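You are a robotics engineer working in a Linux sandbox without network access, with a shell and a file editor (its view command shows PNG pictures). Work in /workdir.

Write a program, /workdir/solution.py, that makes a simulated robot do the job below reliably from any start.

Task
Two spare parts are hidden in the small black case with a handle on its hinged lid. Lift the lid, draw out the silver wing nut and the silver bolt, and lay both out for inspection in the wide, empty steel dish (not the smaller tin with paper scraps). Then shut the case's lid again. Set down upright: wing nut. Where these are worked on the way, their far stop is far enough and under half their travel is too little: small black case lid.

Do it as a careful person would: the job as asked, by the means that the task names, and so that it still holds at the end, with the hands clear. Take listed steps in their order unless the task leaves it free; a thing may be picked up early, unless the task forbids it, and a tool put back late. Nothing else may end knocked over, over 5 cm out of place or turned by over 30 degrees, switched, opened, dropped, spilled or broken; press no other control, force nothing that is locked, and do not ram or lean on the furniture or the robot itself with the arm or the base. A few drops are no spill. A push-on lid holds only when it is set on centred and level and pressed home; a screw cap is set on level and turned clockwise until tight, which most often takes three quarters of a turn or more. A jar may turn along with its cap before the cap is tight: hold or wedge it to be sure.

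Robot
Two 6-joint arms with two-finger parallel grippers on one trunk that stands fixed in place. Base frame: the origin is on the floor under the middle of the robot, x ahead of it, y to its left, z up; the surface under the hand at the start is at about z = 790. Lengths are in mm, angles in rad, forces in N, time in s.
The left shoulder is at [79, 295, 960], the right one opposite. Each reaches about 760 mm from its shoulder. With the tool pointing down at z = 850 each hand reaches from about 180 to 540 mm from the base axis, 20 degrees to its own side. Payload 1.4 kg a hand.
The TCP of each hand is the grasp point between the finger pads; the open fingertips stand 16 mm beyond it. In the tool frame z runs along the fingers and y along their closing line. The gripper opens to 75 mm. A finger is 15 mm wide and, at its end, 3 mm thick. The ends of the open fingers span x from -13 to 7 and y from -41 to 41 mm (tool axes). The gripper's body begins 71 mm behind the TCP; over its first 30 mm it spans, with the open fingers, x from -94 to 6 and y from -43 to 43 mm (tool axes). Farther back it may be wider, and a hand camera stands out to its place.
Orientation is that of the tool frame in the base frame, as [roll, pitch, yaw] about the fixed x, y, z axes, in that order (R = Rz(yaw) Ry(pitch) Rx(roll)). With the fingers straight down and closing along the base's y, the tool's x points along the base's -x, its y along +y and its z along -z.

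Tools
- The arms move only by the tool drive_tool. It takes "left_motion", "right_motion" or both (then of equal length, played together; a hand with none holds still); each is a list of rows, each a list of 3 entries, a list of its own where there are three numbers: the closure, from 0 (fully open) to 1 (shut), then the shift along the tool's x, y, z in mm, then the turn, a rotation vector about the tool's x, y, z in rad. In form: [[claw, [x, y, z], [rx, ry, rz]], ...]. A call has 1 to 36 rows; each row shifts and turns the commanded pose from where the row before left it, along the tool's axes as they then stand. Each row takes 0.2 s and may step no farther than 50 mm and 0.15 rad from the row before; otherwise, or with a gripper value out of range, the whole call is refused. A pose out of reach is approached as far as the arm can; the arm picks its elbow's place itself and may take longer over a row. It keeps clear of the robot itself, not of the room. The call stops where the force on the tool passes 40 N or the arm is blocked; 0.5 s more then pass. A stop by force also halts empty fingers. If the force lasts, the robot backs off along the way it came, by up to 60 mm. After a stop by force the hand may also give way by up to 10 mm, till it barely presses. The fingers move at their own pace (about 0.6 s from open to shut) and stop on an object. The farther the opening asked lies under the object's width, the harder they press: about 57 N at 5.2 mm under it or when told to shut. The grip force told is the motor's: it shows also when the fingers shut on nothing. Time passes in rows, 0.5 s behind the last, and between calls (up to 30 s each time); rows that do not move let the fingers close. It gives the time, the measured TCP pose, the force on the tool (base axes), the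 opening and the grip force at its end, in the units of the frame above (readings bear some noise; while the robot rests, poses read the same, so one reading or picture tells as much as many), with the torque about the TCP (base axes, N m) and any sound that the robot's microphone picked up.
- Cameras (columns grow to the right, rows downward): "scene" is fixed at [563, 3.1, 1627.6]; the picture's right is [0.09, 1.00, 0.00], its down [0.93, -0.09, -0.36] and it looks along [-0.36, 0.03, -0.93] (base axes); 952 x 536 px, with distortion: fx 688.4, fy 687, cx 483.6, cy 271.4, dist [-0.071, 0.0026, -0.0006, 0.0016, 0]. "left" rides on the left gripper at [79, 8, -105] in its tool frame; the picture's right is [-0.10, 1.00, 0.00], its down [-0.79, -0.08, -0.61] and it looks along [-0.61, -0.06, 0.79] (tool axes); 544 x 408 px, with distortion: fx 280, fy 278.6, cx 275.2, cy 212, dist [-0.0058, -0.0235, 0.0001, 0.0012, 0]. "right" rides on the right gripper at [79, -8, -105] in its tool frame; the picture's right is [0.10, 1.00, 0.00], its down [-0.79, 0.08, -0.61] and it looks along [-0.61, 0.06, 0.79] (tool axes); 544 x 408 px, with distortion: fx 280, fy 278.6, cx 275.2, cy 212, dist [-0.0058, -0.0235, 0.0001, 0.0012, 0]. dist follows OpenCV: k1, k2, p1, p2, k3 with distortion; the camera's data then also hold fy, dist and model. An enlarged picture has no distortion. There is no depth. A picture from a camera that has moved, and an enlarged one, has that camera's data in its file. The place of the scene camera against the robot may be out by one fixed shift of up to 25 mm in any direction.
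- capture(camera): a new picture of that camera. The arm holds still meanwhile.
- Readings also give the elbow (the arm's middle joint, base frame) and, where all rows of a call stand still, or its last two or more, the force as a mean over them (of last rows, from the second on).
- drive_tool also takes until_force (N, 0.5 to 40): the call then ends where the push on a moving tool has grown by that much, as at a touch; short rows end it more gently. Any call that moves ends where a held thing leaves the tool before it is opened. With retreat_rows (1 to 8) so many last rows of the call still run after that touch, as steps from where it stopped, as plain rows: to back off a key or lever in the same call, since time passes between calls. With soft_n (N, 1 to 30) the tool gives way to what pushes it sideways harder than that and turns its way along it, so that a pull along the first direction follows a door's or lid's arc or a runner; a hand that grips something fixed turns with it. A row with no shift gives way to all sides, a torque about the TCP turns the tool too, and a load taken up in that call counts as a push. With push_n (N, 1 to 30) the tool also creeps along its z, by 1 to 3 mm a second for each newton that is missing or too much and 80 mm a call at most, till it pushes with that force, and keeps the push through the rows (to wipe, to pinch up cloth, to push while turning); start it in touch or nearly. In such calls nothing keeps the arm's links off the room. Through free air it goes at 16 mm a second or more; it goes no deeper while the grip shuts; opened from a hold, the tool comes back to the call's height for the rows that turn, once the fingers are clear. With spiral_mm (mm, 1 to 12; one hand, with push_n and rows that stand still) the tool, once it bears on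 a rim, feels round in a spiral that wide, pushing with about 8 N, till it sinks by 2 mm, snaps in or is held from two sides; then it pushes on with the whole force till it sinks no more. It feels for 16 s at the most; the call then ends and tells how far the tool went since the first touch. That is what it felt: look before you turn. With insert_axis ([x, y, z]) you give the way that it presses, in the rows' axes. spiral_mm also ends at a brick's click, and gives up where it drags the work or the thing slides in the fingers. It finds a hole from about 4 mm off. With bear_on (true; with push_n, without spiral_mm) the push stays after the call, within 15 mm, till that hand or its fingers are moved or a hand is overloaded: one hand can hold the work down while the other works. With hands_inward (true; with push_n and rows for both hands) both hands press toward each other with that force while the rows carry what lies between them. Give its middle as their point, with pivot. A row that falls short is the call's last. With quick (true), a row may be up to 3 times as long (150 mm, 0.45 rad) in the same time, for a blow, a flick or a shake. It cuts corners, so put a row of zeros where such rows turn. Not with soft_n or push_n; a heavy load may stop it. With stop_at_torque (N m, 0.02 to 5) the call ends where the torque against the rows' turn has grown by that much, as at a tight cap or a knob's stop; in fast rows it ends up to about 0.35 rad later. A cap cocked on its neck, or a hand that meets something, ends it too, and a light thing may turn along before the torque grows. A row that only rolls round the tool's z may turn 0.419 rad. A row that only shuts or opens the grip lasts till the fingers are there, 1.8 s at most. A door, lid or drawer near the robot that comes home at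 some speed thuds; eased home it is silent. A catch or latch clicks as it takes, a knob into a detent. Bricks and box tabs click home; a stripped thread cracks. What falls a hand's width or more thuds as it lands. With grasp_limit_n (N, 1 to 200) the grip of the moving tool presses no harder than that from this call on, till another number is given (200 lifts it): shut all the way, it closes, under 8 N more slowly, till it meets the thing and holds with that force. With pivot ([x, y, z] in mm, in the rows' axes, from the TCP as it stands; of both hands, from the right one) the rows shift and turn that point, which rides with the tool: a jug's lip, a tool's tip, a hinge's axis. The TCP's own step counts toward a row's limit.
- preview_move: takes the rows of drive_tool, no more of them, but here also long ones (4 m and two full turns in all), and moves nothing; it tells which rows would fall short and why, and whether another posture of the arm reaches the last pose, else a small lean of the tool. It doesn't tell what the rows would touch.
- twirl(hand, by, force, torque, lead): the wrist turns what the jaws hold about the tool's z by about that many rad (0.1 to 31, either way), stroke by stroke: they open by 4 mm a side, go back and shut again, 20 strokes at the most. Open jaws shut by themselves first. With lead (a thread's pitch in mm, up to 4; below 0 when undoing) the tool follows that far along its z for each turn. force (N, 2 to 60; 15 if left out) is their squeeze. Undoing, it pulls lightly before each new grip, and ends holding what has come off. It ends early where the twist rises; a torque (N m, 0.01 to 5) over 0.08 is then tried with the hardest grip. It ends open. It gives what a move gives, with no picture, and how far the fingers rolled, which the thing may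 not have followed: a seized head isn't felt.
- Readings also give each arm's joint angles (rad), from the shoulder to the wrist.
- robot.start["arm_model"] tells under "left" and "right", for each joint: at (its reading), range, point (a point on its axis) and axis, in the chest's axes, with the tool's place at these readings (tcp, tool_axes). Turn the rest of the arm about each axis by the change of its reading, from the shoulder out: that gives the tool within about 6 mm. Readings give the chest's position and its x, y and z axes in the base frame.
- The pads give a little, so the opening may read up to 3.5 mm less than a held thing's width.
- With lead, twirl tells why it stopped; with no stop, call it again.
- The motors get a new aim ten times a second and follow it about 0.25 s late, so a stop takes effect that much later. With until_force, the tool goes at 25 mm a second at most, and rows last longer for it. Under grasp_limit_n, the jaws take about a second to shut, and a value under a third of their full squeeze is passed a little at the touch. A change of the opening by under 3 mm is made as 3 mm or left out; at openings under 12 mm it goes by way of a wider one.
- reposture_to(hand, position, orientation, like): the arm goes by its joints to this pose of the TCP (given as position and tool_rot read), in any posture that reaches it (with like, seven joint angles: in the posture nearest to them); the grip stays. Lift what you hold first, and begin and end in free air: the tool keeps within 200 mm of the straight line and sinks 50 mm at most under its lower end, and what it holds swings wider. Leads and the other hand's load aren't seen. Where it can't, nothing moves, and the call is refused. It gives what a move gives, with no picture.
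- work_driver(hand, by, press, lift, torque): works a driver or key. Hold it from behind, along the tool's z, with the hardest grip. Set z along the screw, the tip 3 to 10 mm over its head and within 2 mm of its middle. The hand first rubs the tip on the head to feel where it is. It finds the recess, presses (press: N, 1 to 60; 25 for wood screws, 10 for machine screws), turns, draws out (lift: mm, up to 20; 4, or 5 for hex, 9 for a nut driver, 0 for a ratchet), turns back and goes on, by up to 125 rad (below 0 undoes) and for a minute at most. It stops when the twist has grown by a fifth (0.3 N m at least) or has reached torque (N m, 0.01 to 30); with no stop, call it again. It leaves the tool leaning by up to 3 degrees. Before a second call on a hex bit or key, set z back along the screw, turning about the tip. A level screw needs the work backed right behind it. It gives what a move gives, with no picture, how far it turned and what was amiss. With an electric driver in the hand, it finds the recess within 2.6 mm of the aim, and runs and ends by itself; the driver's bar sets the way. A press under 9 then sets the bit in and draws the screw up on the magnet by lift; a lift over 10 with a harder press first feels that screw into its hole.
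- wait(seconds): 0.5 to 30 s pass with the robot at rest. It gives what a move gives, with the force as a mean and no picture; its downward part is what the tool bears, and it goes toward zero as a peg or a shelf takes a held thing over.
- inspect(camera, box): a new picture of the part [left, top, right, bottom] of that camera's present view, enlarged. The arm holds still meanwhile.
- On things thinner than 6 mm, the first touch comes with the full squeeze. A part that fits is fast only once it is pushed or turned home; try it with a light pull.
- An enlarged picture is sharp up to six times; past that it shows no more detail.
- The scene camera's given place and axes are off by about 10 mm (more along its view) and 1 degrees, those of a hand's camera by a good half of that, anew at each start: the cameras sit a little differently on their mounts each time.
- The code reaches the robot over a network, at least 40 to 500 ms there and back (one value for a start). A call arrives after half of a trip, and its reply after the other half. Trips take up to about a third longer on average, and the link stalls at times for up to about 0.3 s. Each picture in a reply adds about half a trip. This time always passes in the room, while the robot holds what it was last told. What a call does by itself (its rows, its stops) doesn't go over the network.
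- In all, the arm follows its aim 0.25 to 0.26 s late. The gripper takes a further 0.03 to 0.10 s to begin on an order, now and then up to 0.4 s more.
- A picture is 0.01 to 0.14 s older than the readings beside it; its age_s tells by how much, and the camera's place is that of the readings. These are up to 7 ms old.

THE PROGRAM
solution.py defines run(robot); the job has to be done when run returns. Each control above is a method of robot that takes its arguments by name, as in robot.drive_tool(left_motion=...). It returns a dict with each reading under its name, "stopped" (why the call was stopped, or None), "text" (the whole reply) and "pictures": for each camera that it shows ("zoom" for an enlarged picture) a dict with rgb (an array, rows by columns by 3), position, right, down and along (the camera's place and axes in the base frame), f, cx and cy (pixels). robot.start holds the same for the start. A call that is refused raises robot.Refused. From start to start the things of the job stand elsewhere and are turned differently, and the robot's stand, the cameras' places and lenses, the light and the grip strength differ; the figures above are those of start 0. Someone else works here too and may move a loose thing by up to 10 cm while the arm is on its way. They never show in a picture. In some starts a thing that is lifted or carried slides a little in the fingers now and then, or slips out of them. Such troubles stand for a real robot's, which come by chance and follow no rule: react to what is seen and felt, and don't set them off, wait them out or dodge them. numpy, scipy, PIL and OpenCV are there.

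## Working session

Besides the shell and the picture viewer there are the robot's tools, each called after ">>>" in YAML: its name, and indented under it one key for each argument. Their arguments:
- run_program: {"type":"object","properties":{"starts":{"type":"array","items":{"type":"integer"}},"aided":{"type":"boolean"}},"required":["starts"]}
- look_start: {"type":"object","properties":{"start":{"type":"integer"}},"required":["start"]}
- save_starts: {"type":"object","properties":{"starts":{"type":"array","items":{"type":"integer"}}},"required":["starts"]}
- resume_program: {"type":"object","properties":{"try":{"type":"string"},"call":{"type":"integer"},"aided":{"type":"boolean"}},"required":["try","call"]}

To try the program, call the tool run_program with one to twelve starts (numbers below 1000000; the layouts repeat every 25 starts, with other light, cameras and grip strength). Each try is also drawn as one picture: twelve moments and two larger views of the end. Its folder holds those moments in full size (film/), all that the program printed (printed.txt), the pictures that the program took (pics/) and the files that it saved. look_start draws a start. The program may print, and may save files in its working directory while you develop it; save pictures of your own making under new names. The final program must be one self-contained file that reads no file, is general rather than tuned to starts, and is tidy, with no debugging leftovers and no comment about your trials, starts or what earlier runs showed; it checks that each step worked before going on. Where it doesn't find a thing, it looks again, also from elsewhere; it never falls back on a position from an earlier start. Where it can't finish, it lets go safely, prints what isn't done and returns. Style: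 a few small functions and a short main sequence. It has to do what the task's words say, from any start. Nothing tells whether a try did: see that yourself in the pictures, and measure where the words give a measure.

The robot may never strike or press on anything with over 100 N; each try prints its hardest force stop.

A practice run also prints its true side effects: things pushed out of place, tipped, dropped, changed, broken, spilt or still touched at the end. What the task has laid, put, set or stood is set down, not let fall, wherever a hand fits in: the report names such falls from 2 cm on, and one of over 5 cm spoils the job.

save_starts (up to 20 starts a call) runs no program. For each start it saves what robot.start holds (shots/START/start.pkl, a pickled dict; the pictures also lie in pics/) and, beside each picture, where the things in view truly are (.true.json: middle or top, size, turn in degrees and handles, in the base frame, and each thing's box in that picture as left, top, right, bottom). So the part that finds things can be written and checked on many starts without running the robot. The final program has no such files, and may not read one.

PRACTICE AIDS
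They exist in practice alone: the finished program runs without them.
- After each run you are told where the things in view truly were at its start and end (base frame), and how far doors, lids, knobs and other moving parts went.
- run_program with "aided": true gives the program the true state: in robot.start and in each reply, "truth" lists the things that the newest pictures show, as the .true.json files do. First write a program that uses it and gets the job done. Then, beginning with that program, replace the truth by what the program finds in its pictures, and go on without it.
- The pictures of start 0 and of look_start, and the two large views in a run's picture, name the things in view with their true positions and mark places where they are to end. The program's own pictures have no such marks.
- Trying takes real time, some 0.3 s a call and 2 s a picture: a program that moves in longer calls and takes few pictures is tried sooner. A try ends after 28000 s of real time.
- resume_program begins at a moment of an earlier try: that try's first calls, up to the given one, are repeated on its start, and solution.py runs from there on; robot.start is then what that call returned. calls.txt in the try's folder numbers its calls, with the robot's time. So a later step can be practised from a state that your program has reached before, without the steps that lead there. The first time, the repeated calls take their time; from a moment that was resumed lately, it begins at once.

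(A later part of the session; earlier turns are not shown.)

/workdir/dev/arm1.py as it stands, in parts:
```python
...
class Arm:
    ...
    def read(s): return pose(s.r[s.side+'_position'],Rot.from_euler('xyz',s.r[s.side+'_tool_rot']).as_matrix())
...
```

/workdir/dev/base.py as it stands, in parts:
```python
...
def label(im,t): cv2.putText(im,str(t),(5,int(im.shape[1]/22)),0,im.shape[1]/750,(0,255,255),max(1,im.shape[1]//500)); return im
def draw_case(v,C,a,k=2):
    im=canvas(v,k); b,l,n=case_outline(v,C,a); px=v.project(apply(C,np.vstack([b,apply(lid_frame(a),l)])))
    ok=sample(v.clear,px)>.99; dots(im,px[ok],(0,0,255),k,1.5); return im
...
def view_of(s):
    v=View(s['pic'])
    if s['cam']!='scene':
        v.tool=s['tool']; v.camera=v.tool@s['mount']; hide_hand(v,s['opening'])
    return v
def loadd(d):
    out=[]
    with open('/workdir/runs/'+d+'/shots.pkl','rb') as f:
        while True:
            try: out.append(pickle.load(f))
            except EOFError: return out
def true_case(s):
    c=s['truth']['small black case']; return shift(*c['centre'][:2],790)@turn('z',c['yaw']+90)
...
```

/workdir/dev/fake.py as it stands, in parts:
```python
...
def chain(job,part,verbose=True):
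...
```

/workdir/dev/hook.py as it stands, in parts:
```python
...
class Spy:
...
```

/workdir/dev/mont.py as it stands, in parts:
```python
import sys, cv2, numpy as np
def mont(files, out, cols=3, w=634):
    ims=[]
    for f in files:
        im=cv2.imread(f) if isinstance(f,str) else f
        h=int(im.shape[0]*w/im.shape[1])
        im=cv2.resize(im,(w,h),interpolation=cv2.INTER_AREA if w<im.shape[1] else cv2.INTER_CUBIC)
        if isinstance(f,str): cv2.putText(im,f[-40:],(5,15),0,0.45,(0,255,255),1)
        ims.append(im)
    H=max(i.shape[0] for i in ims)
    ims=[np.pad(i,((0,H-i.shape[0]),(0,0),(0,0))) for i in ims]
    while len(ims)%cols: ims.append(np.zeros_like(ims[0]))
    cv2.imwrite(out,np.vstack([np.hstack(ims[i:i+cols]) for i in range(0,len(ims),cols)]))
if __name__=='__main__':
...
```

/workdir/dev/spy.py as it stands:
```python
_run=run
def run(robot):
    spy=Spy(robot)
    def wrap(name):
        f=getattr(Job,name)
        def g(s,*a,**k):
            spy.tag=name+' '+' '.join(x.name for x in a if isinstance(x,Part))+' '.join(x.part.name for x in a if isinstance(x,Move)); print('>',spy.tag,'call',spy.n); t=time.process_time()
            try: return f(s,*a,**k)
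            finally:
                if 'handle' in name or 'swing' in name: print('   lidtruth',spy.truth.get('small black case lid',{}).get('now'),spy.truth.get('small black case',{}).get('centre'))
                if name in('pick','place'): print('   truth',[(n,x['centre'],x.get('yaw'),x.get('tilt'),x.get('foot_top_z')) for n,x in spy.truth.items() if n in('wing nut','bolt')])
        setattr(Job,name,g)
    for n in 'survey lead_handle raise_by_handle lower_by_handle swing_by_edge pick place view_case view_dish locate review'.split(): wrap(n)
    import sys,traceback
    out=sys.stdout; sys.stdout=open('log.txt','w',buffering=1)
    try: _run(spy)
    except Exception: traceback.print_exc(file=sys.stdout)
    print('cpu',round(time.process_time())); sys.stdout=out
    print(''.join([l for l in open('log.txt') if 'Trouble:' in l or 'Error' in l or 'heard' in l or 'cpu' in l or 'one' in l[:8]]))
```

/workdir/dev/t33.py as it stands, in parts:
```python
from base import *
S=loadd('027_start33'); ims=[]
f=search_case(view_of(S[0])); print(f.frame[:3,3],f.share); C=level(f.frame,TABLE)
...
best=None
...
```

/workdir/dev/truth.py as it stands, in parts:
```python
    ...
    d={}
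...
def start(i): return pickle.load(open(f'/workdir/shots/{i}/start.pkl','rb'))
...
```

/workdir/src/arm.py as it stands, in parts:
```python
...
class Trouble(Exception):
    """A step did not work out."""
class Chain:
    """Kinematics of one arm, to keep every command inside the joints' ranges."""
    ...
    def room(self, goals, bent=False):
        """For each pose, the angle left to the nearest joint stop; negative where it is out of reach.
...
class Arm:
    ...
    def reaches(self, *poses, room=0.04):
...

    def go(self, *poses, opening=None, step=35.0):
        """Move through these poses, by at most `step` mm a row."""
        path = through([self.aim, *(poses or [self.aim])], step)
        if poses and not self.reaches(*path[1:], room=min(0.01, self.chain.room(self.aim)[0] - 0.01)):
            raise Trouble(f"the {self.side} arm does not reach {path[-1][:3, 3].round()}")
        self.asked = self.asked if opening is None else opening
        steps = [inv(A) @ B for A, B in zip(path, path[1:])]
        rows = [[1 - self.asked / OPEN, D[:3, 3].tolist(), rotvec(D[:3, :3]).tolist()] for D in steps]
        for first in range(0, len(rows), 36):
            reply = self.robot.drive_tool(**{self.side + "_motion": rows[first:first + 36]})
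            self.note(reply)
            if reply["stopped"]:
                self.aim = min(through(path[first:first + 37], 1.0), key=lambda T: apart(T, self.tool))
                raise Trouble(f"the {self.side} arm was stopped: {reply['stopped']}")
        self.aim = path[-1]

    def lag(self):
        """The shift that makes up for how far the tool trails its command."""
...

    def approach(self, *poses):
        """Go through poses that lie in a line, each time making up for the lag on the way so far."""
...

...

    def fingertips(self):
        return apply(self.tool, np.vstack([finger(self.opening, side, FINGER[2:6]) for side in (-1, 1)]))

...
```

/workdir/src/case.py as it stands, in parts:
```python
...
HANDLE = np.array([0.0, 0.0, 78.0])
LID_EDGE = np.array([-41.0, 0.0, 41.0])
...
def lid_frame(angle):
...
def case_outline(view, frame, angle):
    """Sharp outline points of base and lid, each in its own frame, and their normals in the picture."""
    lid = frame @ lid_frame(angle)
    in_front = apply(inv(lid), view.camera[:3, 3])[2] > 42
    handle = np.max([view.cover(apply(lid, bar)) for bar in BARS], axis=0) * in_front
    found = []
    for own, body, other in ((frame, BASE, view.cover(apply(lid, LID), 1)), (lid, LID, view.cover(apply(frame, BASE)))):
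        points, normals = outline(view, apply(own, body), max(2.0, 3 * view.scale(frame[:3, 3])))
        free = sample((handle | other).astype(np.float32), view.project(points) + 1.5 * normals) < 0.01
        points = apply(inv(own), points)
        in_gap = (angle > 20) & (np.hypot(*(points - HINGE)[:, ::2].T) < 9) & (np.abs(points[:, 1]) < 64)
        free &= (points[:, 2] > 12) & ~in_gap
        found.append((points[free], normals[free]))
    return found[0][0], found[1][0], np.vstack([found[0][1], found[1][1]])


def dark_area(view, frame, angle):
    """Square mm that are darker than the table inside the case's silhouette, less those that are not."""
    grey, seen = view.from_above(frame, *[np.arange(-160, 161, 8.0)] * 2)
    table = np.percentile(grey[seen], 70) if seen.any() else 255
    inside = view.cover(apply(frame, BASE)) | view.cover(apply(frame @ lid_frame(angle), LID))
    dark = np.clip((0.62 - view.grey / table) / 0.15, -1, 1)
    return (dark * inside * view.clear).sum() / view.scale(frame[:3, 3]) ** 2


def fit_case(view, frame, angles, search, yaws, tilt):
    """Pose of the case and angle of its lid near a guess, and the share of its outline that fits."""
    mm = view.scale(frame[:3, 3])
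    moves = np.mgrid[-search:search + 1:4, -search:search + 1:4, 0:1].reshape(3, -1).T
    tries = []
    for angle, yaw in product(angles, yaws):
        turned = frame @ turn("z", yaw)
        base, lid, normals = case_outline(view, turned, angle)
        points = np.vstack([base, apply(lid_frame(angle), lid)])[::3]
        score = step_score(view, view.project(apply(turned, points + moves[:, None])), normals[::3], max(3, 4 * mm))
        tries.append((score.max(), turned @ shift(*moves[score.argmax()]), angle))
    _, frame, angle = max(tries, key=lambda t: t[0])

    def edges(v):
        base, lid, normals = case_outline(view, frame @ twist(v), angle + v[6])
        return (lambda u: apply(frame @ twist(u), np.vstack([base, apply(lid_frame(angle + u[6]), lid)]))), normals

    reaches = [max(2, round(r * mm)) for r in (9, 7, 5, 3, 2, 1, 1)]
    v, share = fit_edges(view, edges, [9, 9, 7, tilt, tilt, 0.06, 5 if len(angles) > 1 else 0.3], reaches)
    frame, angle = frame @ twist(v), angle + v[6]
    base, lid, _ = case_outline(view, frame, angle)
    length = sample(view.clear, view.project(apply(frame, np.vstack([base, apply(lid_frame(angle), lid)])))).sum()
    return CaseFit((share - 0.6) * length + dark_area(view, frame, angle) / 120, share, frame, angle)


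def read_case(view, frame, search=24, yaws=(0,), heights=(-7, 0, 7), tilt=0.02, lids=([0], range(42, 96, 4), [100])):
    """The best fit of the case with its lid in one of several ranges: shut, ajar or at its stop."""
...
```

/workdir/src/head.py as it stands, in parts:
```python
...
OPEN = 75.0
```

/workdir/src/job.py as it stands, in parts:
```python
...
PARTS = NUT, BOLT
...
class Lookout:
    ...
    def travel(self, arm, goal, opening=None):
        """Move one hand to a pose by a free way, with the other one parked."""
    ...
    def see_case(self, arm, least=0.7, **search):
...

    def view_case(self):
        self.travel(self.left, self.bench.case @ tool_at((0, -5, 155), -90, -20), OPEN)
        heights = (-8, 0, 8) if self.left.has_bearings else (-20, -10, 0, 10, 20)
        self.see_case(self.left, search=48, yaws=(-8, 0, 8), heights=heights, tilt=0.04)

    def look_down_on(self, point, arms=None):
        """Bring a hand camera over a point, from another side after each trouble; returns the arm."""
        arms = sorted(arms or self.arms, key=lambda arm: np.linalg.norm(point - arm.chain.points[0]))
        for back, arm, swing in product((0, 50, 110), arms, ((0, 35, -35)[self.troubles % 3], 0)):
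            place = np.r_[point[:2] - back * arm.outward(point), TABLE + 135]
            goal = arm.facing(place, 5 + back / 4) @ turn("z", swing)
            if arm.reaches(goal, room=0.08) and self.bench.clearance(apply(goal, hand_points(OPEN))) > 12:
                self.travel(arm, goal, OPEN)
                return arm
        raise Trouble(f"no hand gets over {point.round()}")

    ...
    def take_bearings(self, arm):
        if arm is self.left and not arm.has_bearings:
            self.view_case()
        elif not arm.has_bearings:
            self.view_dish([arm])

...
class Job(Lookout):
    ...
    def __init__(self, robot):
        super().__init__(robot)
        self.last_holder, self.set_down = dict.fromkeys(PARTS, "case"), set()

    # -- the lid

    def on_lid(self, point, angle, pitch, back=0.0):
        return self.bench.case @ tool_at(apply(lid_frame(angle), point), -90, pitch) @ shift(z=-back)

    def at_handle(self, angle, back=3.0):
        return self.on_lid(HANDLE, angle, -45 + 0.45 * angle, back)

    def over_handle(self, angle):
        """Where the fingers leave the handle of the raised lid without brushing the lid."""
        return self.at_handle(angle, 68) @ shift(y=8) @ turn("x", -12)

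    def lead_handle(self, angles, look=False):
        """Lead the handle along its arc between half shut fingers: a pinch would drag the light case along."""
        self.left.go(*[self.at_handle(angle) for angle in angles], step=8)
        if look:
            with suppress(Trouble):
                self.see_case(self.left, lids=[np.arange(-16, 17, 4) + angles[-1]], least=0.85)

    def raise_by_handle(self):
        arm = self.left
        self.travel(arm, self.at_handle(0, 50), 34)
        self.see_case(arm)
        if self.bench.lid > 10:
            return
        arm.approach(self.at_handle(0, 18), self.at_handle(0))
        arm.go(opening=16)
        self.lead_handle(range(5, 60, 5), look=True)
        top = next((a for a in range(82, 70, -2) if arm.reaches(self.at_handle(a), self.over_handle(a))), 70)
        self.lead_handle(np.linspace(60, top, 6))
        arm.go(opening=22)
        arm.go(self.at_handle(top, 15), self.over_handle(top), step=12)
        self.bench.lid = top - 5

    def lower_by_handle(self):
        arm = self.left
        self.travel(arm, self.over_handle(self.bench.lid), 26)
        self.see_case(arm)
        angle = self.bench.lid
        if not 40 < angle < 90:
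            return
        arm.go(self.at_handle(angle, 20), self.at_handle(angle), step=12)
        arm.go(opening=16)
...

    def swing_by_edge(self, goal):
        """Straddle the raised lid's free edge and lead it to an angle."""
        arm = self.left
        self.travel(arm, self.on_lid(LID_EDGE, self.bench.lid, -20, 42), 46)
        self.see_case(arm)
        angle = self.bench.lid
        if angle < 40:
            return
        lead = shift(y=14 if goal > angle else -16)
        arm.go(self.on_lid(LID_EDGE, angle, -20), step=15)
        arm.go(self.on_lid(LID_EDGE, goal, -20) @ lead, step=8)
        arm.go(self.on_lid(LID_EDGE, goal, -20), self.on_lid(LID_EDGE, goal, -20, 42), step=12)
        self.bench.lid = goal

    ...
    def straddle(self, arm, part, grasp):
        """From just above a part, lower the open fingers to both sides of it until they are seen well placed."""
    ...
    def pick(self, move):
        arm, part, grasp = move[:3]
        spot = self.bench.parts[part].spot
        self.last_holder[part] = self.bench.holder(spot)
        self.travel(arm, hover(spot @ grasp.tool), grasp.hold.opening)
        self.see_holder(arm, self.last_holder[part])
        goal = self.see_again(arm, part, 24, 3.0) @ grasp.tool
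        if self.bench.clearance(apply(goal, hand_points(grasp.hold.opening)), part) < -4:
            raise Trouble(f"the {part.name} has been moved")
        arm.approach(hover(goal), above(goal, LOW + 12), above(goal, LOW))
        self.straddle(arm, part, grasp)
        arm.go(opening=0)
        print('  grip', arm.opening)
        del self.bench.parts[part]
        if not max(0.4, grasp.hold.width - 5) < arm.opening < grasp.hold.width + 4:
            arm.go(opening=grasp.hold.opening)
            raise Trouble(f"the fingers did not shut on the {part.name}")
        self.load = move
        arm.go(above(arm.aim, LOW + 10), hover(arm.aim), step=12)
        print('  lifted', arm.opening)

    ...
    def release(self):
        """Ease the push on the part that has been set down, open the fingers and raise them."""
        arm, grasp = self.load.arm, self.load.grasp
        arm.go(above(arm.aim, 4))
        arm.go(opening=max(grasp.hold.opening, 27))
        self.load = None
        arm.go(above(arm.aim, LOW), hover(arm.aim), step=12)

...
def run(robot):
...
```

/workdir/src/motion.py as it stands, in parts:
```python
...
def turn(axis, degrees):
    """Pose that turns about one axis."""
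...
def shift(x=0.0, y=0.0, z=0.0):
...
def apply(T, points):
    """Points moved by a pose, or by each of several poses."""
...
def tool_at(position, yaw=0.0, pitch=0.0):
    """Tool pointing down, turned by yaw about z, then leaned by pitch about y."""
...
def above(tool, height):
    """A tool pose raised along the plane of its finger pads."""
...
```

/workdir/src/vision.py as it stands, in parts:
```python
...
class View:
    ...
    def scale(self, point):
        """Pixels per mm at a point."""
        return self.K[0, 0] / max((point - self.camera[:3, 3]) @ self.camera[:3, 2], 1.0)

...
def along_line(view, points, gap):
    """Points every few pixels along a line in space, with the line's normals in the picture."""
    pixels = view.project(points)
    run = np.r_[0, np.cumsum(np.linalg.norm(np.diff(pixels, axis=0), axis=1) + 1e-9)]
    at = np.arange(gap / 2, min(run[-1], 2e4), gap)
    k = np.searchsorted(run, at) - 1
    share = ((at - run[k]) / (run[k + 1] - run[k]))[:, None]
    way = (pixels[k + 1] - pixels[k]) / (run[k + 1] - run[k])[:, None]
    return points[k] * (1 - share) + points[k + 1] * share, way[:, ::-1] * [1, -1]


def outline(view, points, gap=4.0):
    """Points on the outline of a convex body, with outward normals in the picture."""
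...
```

View /workdir/dev/m.png

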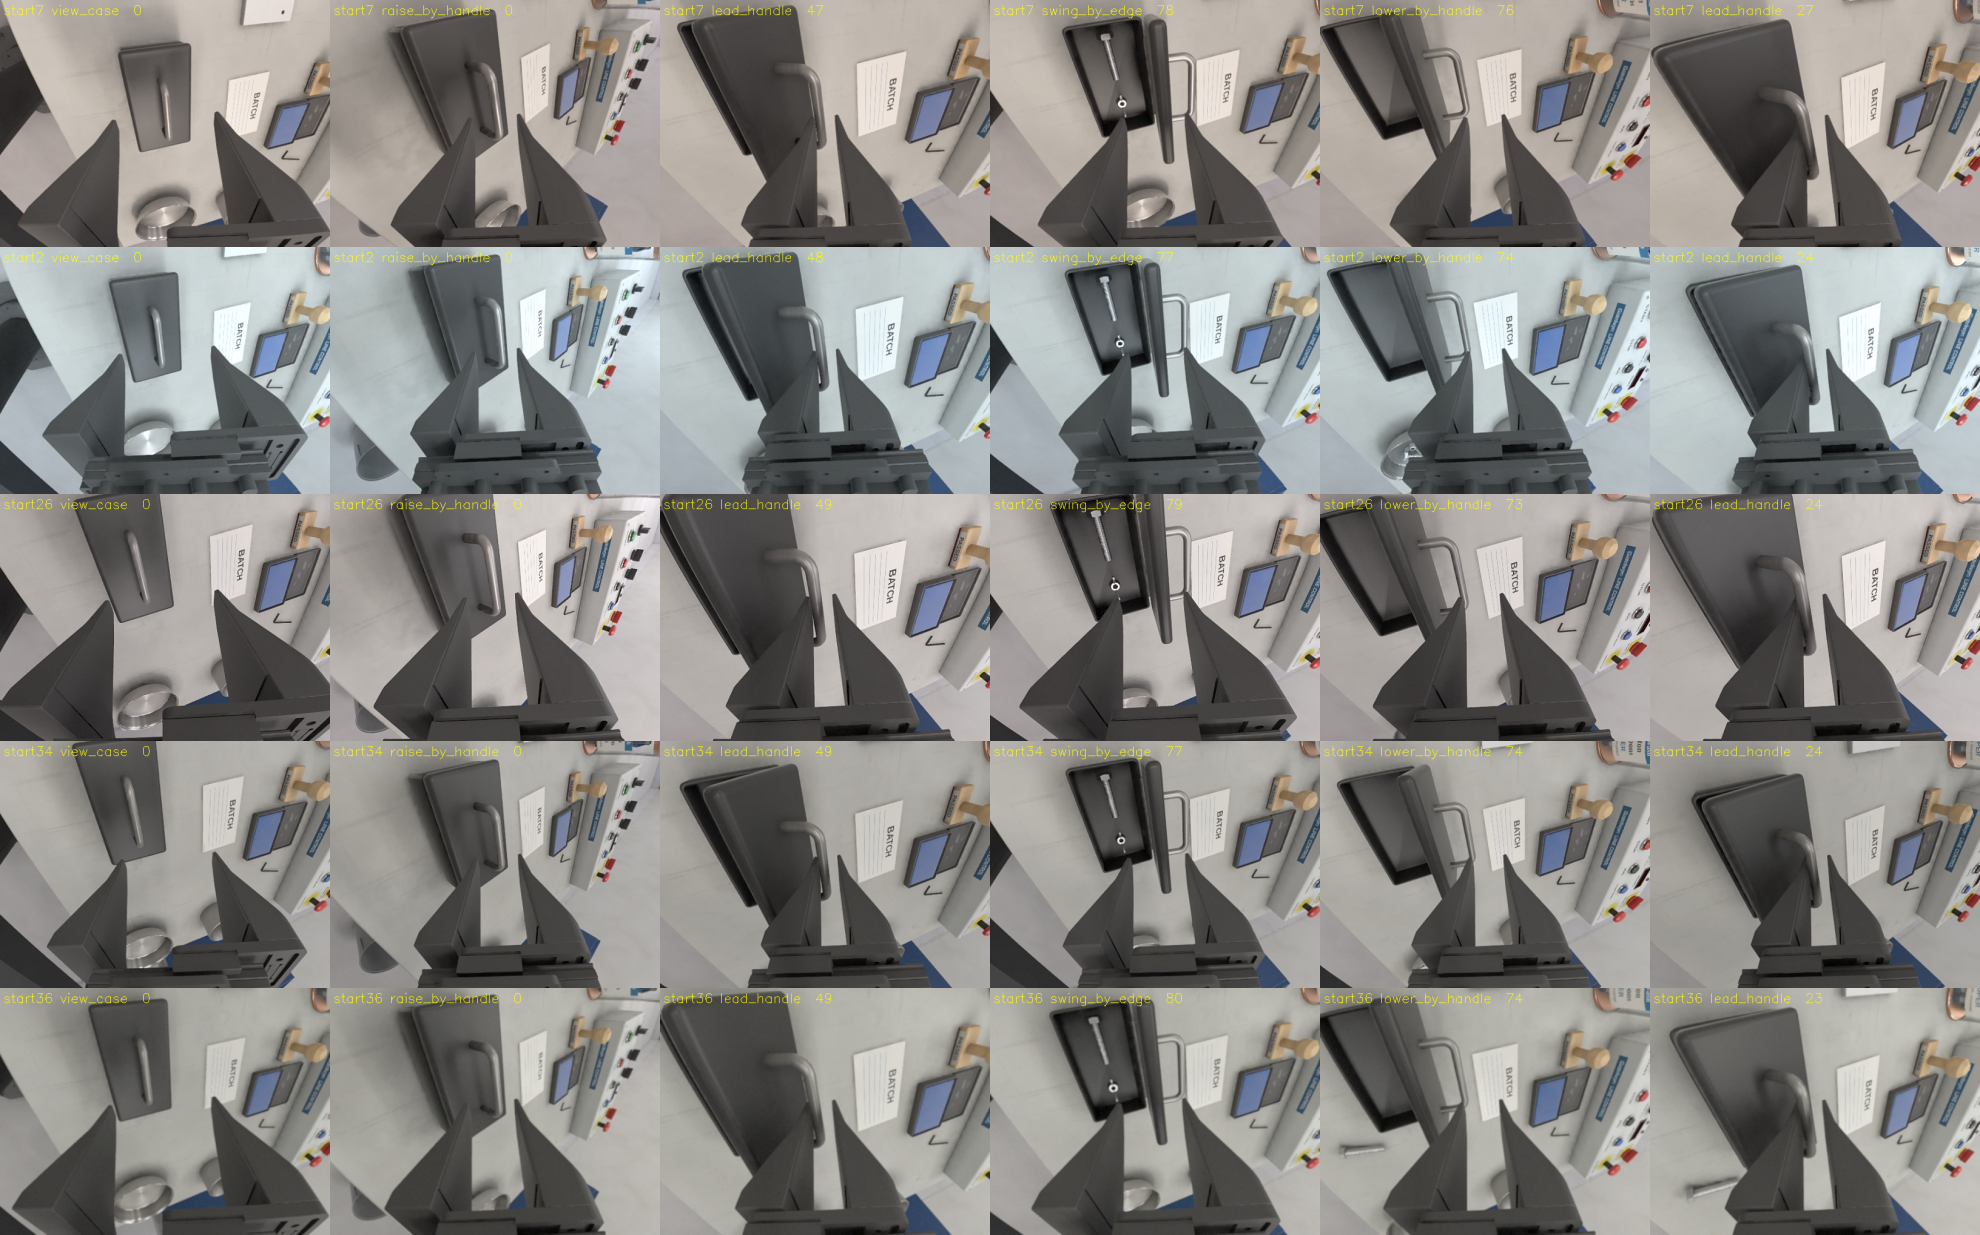

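```bash
cd /workdir/dev && python3 - <<'E'
from base import *
ims=[]
for d in ['027_start7','022_start7','027_start26','027_start34','027_start36','027_start35']:
    S=loadd(d)
    L=[s for s in S if s['tag'].startswith(('pick','view_d')) and s['pic'].get('dist') is not None and s['cam']!='scene' and s['tool'][2,3]<900 and s['tool'][1,3]>0]
    for s in L[:2]:
        v=view_of(s); f=read_case(v,true_case(s),48,(-8,0,8),(-20,-10,0,10,20),.04)
        ims.append(label(draw_case(v,f.frame,f.lid),'%s %s %.2f %d %s'%(d[4:],s['cam'],f.share,f.lid,(f.frame-true_case(s))[:3,3].round())))
mont(ims,'m.png',4,490)
st=start(0); c=Chain(st,'left')
def on_lid(C,point,angle,pitch,back,lean): return C@tool_at(apply(lid_frame(angle),point),-90,pitch)@turn('y',lean)@shift(z=-back)
for lean in (0,-10,-20,-30,10):
    print('lean',lean,'camera z',apply(on_lid(np.eye(4),HANDLE,0,0,0,lean),(79,8,-105)).round())
    for y in (50,75,100,150,175,220):
        row=[]
        for x in (280,325,350,400,450,475,500,525,550):
            C=shift(x,y,790)
            P=[on_lid(C,HANDLE,a,-45+.45*a,b,lean) for a,b in ((0,50),(0,3),(40,3),(80,3),(80,68))]+[on_lid(C,LID_EDGE,a,-20,b,lean) for a in (75,100) for b in (0,42)]
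            row.append('%5.2f/%5.2f'%(c.room(P).min(),c.room(P,bent=True).min()))
        print(y,' '.join(row))
E
```

```text
lean 0 camera z [  8.  79. 183.]
50  0.39/ 0.36  0.33/ 0.28  0.29/ 0.23  0.13/ 0.08 -1.00/-1.00 -1.00/-1.00 -1.00/-1.00 -1.00/-1.00 -1.00/-1.00
75  0.43/ 0.40  0.38/ 0.33  0.34/ 0.28  0.22/ 0.15 -1.00/-1.00 -1.00/-1.00 -1.00/-1.00 -1.00/-1.00 -1.00/-1.00
100  0.45/ 0.44  0.41/ 0.37  0.38/ 0.32  0.28/ 0.20  0.04/-0.02 -1.00/-1.00 -1.00/-1.00 -1.00/-1.00 -1.00/-1.00
150  0.44/ 0.44  0.47/ 0.43  0.44/ 0.39  0.36/ 0.28  0.21/ 0.13  0.05/-0.01 -1.00/-1.00 -1.00/-1.00 -1.00/-1.00
175  0.35/ 0.35  0.41/ 0.41  0.46/ 0.42  0.39/ 0.31  0.26/ 0.17  0.14/ 0.06 -1.00/-1.00 -1.00/-1.00 -1.00/-1.00
220  0.20/ 0.20  0.27/ 0.27  0.33/ 0.33  0.43/ 0.35  0.31/ 0.22  0.22/ 0.13  0.05/-0.02 -1.00/-1.00 -1.00/-1.00
lean -10 camera z [  8.  96. 168.]
50  0.57/ 0.44  0.52/ 0.37  0.48/ 0.33  0.37/ 0.21  0.13/-0.01 -1.00/-1.00 -1.00/-1.00 -1.00/-1.00 -1.00/-1.00
75  0.55/ 0.48  0.54/ 0.41  0.51/ 0.36  0.41/ 0.25  0.22/ 0.08 -1.00/-1.00 -1.00/-1.00 -1.00/-1.00 -1.00/-1.00
100  0.46/ 0.46  0.52/ 0.43  0.52/ 0.39  0.43/ 0.28  0.28/ 0.13  0.12/-0.01 -1.00/-1.00 -1.00/-1.00 -1.00/-1.00
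150  0.29/ 0.29  0.35/ 0.35  0.40/ 0.40  0.47/ 0.34  0.34/ 0.20  0.24/ 0.11 -0.04/-0.12 -1.00/-1.00 -1.00/-1.00
175  0.21/ 0.21  0.28/ 0.28  0.33/ 0.33  0.44/ 0.36  0.36/ 0.23  0.27/ 0.14  0.10/-0.01 -1.00/-1.00 -1.00/-1.00
220  0.09/ 0.09  0.18/ 0.18  0.24/ 0.24  0.36/ 0.36  0.37/ 0.26  0.29/ 0.17  0.17/ 0.06 -1.00/-1.00 -1.00/-1.00
lean -20 camera z [  8. 110. 150.]
50  0.47/ 0.47  0.51/ 0.45  0.54/ 0.40  0.54/ 0.30  0.39/ 0.15  0.24/ 0.02 -1.00/-1.00 -1.00/-1.00 -1.00/-1.00
75  0.39/ 0.39  0.43/ 0.43  0.46/ 0.43  0.56/ 0.32  0.41/ 0.18  0.30/ 0.08 -1.00/-1.00 -1.00/-1.00 -1.00/-1.00
100  0.31/ 0.31  0.35/ 0.35  0.39/ 0.39  0.50/ 0.35  0.43/ 0.21  0.33/ 0.12  0.13/-0.05 -1.00/-1.00 -1.00/-1.00
150  0.16/ 0.16  0.23/ 0.23  0.28/ 0.28  0.39/ 0.38  0.44/ 0.25  0.35/ 0.17  0.22/ 0.05 -1.00/-1.00 -1.00/-1.00
175  0.10/ 0.10  0.19/ 0.19  0.23/ 0.23  0.35/ 0.35  0.43/ 0.27  0.35/ 0.19  0.23/ 0.08 -1.00/-1.00 -1.00/-1.00
220  0.02/ 0.02  0.11/ 0.11  0.18/ 0.18  0.31/ 0.31  0.41/ 0.28  0.33/ 0.20  0.22/ 0.10 -1.00/-1.00 -1.00/-1.00
lean -30 camera z [  8. 121. 129.]
50  0.29/ 0.29  0.35/ 0.35  0.39/ 0.39  0.51/ 0.36  0.56/ 0.24  0.46/ 0.15  0.30/ 0.01 -1.00/-1.00 -1.00/-1.00
75  0.22/ 0.22  0.28/ 0.28  0.33/ 0.33  0.45/ 0.38  0.55/ 0.26  0.46/ 0.17  0.32/ 0.06 -1.00/-1.00 -1.00/-1.00
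100  0.16/ 0.16  0.22/ 0.22  0.27/ 0.27  0.40/ 0.40  0.54/ 0.27  0.46/ 0.19  0.33/ 0.09 -1.00/-1.00 -1.00/-1.00
150  0.05/ 0.05  0.14/ 0.14  0.19/ 0.19  0.33/ 0.33  0.49/ 0.29  0.42/ 0.21  0.31/ 0.11  0.03/-0.12 -1.00/-1.00
175  0.01/ 0.01  0.12/ 0.12  0.17/ 0.17  0.31/ 0.31  0.47/ 0.29  0.40/ 0.22  0.29/ 0.12  0.05/-0.08 -1.00/-1.00
220 -0.02/-0.02  0.08/ 0.08  0.16/ 0.16  0.30/ 0.30  0.41/ 0.29  0.33/ 0.21  0.23/ 0.11 -0.05/-0.12 -1.00/-1.00
lean 10 camera z [  8.  60. 195.]
50  0.19/ 0.19  0.11/ 0.11  0.04/ 0.04 -1.00/-1.00 -1.00/-1.00 -1.00/-1.00 -1.00/-1.00 -1.00/-1.00 -1.00/-1.00
75  0.25/ 0.25  0.19/ 0.19  0.14/ 0.14 -0.09/-0.09 -1.00/-1.00 -1.00/-1.00 -1.00/-1.00 -1.00/-1.00 -1.00/-1.00
100  0.30/ 0.30  0.25/ 0.25  0.21/ 0.21  0.06/ 0.06 -1.00/-1.00 -1.00/-1.00 -1.00/-1.00 -1.00/-1.00 -1.00/-1.00
150  0.37/ 0.37  0.34/ 0.34  0.31/ 0.31  0.22/ 0.21 -0.00/-0.00 -1.00/-1.00 -1.00/-1.00 -1.00/-1.00 -1.00/-1.00
175  0.41/ 0.41  0.38/ 0.38  0.36/ 0.36  0.27/ 0.25  0.11/ 0.08 -1.00/-1.00 -1.00/-1.00 -1.00/-1.00 -1.00/-1.00
220  0.33/ 0.33  0.39/ 0.39  0.42/ 0.42  0.35/ 0.31  0.22/ 0.17  0.11/ 0.06 -1.00/-1.00 -1.00/-1.00 -1.00/-1.00
```

View /workdir/dev/m.png

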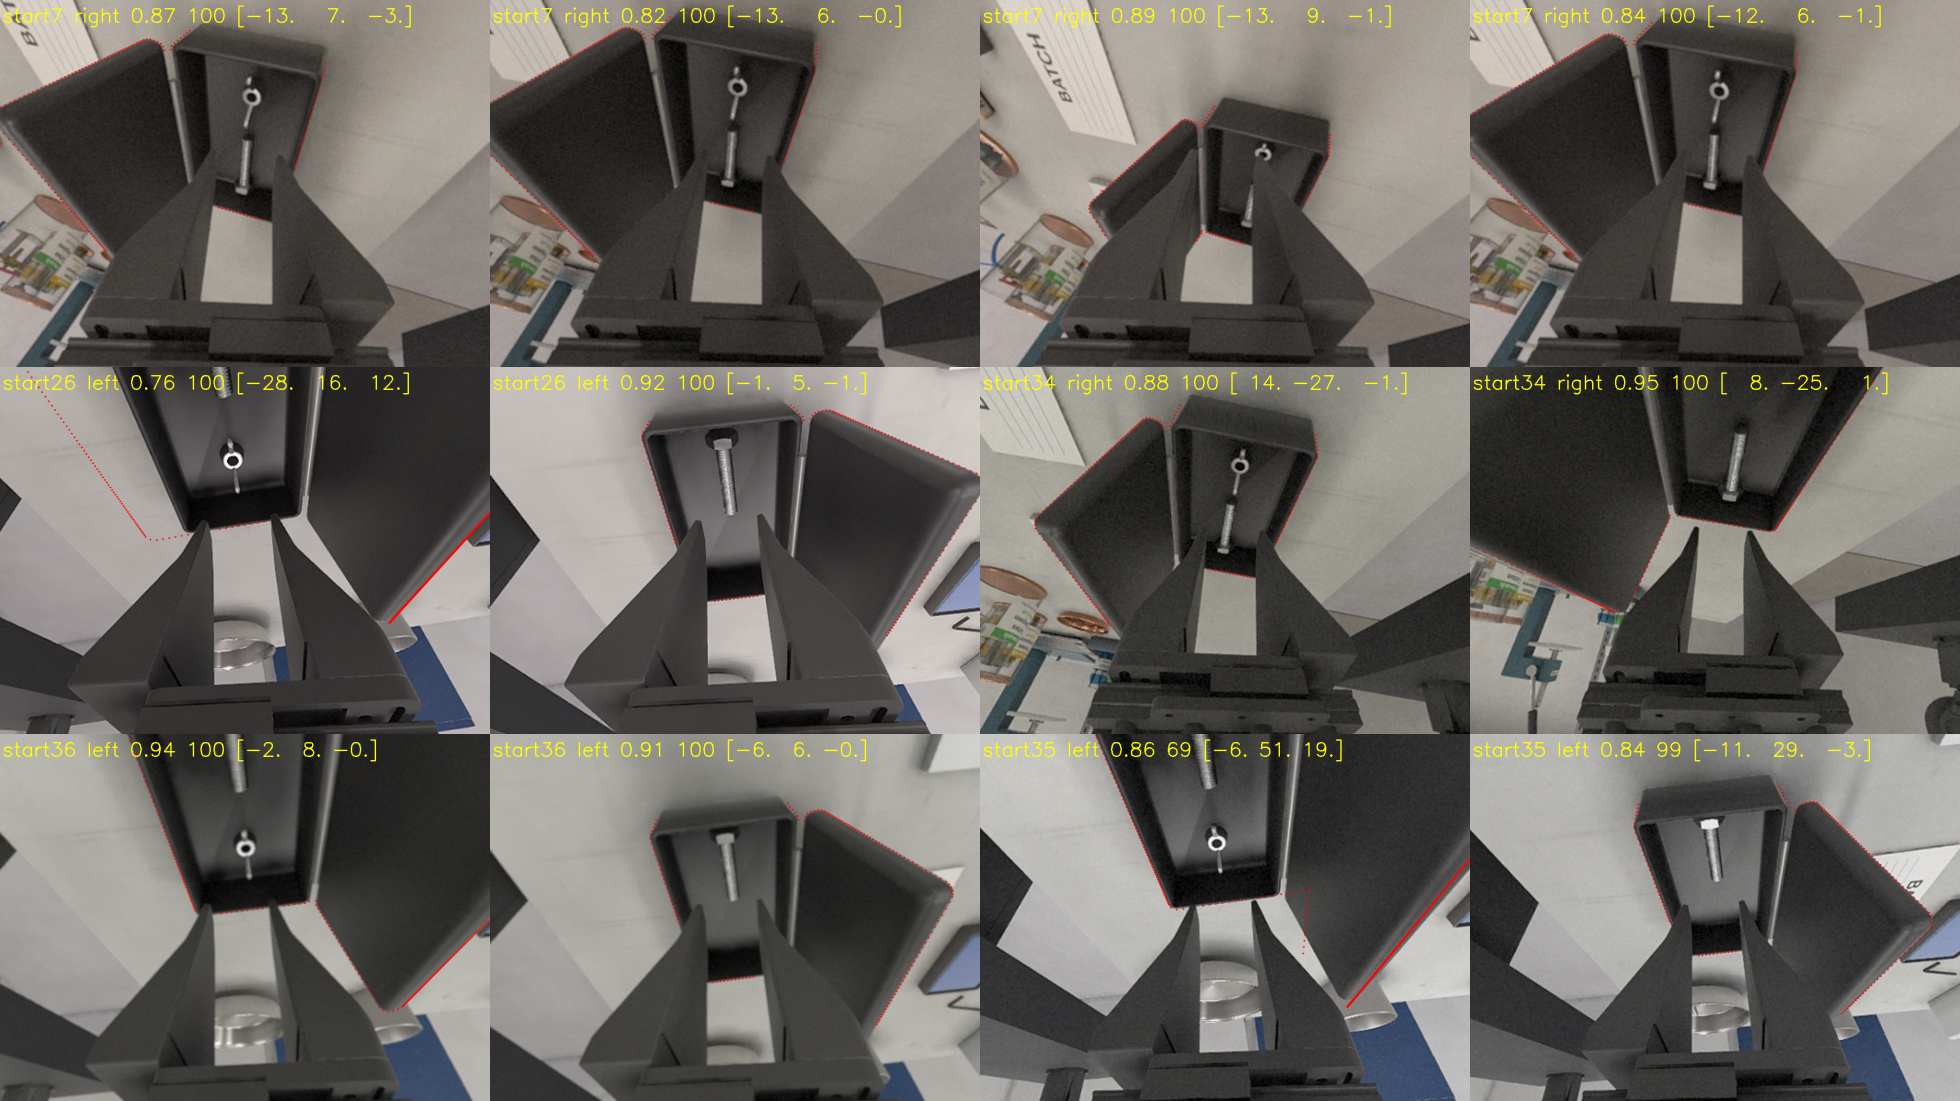

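```bash
cd /workdir && cp -r src src_old4 && python3 - <<'E'
p='src/vision.py'; s=open(p).read()
s=s.replace('''        """Pixels per mm at a point."""
        return self.K[0, 0] / max((point - self.camera[:3, 3]) @ self.camera[:3, 2], 1.0)''','''        """Pixels per mm at a point, or at each of several."""
        return self.K[0, 0] / np.maximum((point - self.camera[:3, 3]) @ self.camera[:3, 2], 1.0)''')
s=s.replace('''    share = ((at - run[k]) / (run[k + 1] - run[k]))[:, None]
''','''    scale = view.scale(points)
    behind, ahead = (at - run[k]) * scale[k + 1], (run[k + 1] - at) * scale[k]
    share = (behind / (behind + ahead))[:, None]
''')
open(p,'w').write(s)
p='src/case.py'; s=open(p).read()
s=s.replace("outline(view, apply(own, body), max(2.0, 3 * view.scale(frame[:3, 3])))","outline(view, apply(own, body), 3.0)")
s=s.replace('''"""Square mm that are darker''','''"""Pixels that are darker''')
s=s.replace("(dark * inside * view.clear).sum() / view.scale(frame[:3, 3]) ** 2","(dark * inside * view.clear).sum()")
s=s.replace("dark_area(view, frame, angle) / 120","dark_area(view, frame, angle) / 150")
open(p,'w').write(s)

p='src/job.py'; s=open(p).read()
old=s[s.index("    def view_case(self):"):s.index("    def look_down_on")]
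new='''    def view_case(self):
        """Look down on the whole case with the left hand, once more if it did not stand as expected."""
        arm = self.left
        for _ in range(3):
            views = [tool_at((0, 25 + 2.2 * lean, 155), -90, -18) @ turn("y", -lean) for lean in (0, 10, 20, 30, 40)]
            view = views[arm.easiest(self.bench.case @ views)]
            self.travel(arm, self.bench.case @ view, OPEN)
            self.see_case(arm, search=48, yaws=(-8, 0, 8), heights=(-20, -10, 0, 10, 20), tilt=0.04)
            if np.linalg.norm((self.bench.case @ view - arm.aim)[:3, 3]) < 20:
                break

'''
s=s.replace(old,new)
old=s[s.index("    def on_lid(self"):s.index("    def swing_by_edge")]
new='''    def on_lid(self, point, angle, pitch, back=0.0):
        tool = tool_at(apply(lid_frame(angle), point), -90, pitch)
        return self.bench.case @ tool @ turn("y", -self.lean) @ shift(z=-back)

    def at_handle(self, angle, back=3.0):
        return self.on_lid(HANDLE, angle, -45 + 0.45 * angle, back)

    def over_handle(self, angle):
        """Where the fingers leave the handle of the raised lid without brushing the lid."""
        return self.at_handle(angle, 68) @ shift(y=8) @ turn("x", -12)

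    def view_lid(self):
        """Look at the case, choose how far the hand leans along the lid to reach all of its arc, and tell its angle."""
        self.view_case()
        leans, arcs = (15, 22, 30, 8, 0, 38), []
        for self.lean in leans:
            arcs.append([self.at_handle(0, 50), self.at_handle(82), self.over_handle(82), self.on_lid(LID_EDGE, 100, -20, 42)])
        self.lean = leans[self.left.easiest(arcs)]
        return self.bench.lid

    def lead_handle(self, angles):
        """Lead the handle along its arc between half shut fingers: a pinch would drag the light case along."""
        self.left.go(*[self.at_handle(angle) for angle in angles], step=8)

    def raise_by_handle(self):
        arm = self.left
        self.travel(arm, self.at_handle(0, 50), 34)
        self.see_case(arm, least=0.85)
        if self.bench.lid > 10:
            return
        arm.approach(self.at_handle(0, 18), self.at_handle(0))
        self.see_case(arm, least=0.8, heights=[0], lids=[[0]])
        if np.linalg.norm((self.at_handle(0) - arm.tool)[:3, 3]) > 14:
            raise Trouble("the fingers are not round the middle of the handle")
        arm.go(opening=16)
        self.lead_handle(range(5, 60, 5))
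        self.see_case(arm, lids=[range(38, 66, 4)])
        top = next((a for a in range(82, 70, -2) if arm.reaches(self.at_handle(a), self.over_handle(a))), 70)
        self.lead_handle(np.linspace(60, top, 6))
        arm.go(opening=22)
        arm.go(self.at_handle(top, 15), self.over_handle(top), step=12)
        self.bench.lid = top - 5

    def lower_by_handle(self):
        arm, angle = self.left, self.bench.lid
        self.travel(arm, self.over_handle(angle), 26)
        arm.go(self.at_handle(angle, 20), self.at_handle(angle), step=12)
        arm.go(opening=16)
        self.lead_handle(np.r_[np.arange(angle, 22, -5), 19, 17, np.arange(15, -2, -0.5)])
        arm.go(opening=34)
        arm.go(self.at_handle(0, 50), step=15)
        self.bench.lid = 0

'''
s=s.replace(old,new)
s=s.replace('''            self.view_case()
            if self.bench.lid > 95:''','''            if self.view_lid() > 95:''')
s=s.replace('''            self.view_case()
            if self.bench.lid < 5:''','''            if self.view_lid() < 5:''')
s=s.replace('''dict.fromkeys(PARTS, "case"), set()''','''dict.fromkeys(PARTS, "case"), set()
        self.lean = 0''')
s=s.replace('''        self.straddle(arm, part, grasp)
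        arm.go(opening=0)''','''        self.straddle(arm, part, grasp)
        if not grasp.hold.rise:
            arm.ease()
        arm.go(opening=0)''')
s=s.replace("        arm.go(above(arm.aim, 4))\n","        arm.ease()\n")
s=s.replace('''            self.see_case(arm)
        if holder == "dish":''','''            self.see_case(arm, lids=[[self.bench.lid], [0]])
        if holder == "dish":''')
open(p,'w').write(s)
p='src/arm.py'; s=open(p).read()
s=s.replace('''    def go(self, *poses''','''    def easiest(self, choices):
        """Which of several poses, or lists of poses, is the first that the arm reaches with ease, else the best."""
        return int(np.argmax([min(self.chain.room(poses, bent=True).min(), 0.12) for poses in choices]))

    def go(self, *poses''')
s=s.replace('''    def fingertips(self):''','''    def ease(self):
        """Take the push off a surface that has been touched; the joints' friction keeps the tool where it is."""
        self.go(above(self.aim, -self.lag()[2, 3] - 1))

    def fingertips(self):''')
open(p,'w').write(s)
p='dev/spy.py'; s=open(p).read()
s=s.replace("_run=run\n",'''_find=find_part
def find_part(view,part,ground,reach,depth=2.0,rest=None):
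    out=_find(view,part,ground,reach,depth,rest)
    with open('finds.pkl','ab') as f: pickle.dump(dict(call=SPY[0].n,clear=np.packbits(view.clear>.5),part=part.name,ground=ground,reach=reach,depth=depth,rest=rest,out=out),f)
    return out
_read=read_case
def read_case(view,frame,**k):
    out=_read(view,frame,**k)
    with open('reads.pkl','ab') as f: pickle.dump(dict(call=SPY[0].n,frame=frame,k={a:[list(x) for x in b] if a=='lids' else b for a,b in k.items()},out=tuple(out)),f)
    return out
SPY=[]
_run=run
''').replace("    spy=Spy(robot)\n","    spy=Spy(robot); SPY.append(spy)\n").replace("'survey lead_handle raise","'survey raise")
open(p,'w').write(s)
E
dev/build.sh spy; cd dev; python3 t33.py | head -10; python3 - <<'E'
from base import *
for d in ['027_start7','022_start7','027_start26','027_start34','027_start36','027_start35']:
    S=loadd(d)
    L=[s for s in S if s['tag'].startswith(('pick','view_d')) and s['pic'].get('dist') is not None and s['cam']!='scene' and s['tool'][2,3]<900 and s['tool'][1,3]>0]
    for s in L[:2]:
        v=view_of(s); t=time.time(); f=read_case(v,true_case(s),48,(-8,0,8),(-20,-10,0,10,20),.04)
        print('%s %s %.2f %d %s'%(d[4:],s['cam'],f.share,f.lid,(f.frame-true_case(s))[:3,3].round()),round(time.time()-t,1))
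E
```

```text
1537 lines
[389.72  74.51 787.73] 0.9852941176470589
1.0 159.57174224853514 [14.63 24.26  4.25] [ 0.63  0.61 -4.07]
-40 0.94 128 [ 32.03  -1.07 -39.81] [-0.08  0.81 -4.41]
-30 0.95 134 [ 28.42   4.66 -29.98] [ 0.85  0.18 -3.97]
-20 0.93 137 [ 24.65  10.07 -20.53] [ 0.87  0.22 -3.96]
-10 1.0 159 [15.04 23.59  3.2 ] [ 0.24  0.58 -4.26]
0 1.0 159 [14.8  23.62  3.32] [-0.14  1.   -4.44]
10 1.0 160 [14.74 24.21  4.17] [ 0.72  0.44 -4.03]
20 1.0 160 [14.63 24.26  4.25] [ 0.63  0.61 -4.07]
30 1.0 159 [14.45 24.4   4.52] [ 0.56  0.8  -4.11]
start7 right 0.88 100 [-13.   7.  -3.] 1.2
start7 right 0.83 100 [-13.   6.  -0.] 1.2
start7 right 0.90 100 [-13.   9.  -1.] 1.1
start7 right 0.85 100 [-12.   6.  -1.] 1.4
start26 left 0.83 100 [-8. -0. -7.] 5.1
start26 left 0.92 100 [-1.  5. -1.] 1.3
start34 right 0.89 100 [ 14. -27.  -1.] 1.0
start34 right 0.96 100 [  8. -24.   1.] 1.3
start36 left 0.95 100 [-2.  8.  0.] 2.5
start36 left 0.92 100 [-6.  6. -0.] 1.2
start35 left 0.99 99 [-12.  26.  -3.] 1.7
start35 left 0.80 99 [-11.  29.  -3.] 1.1
```

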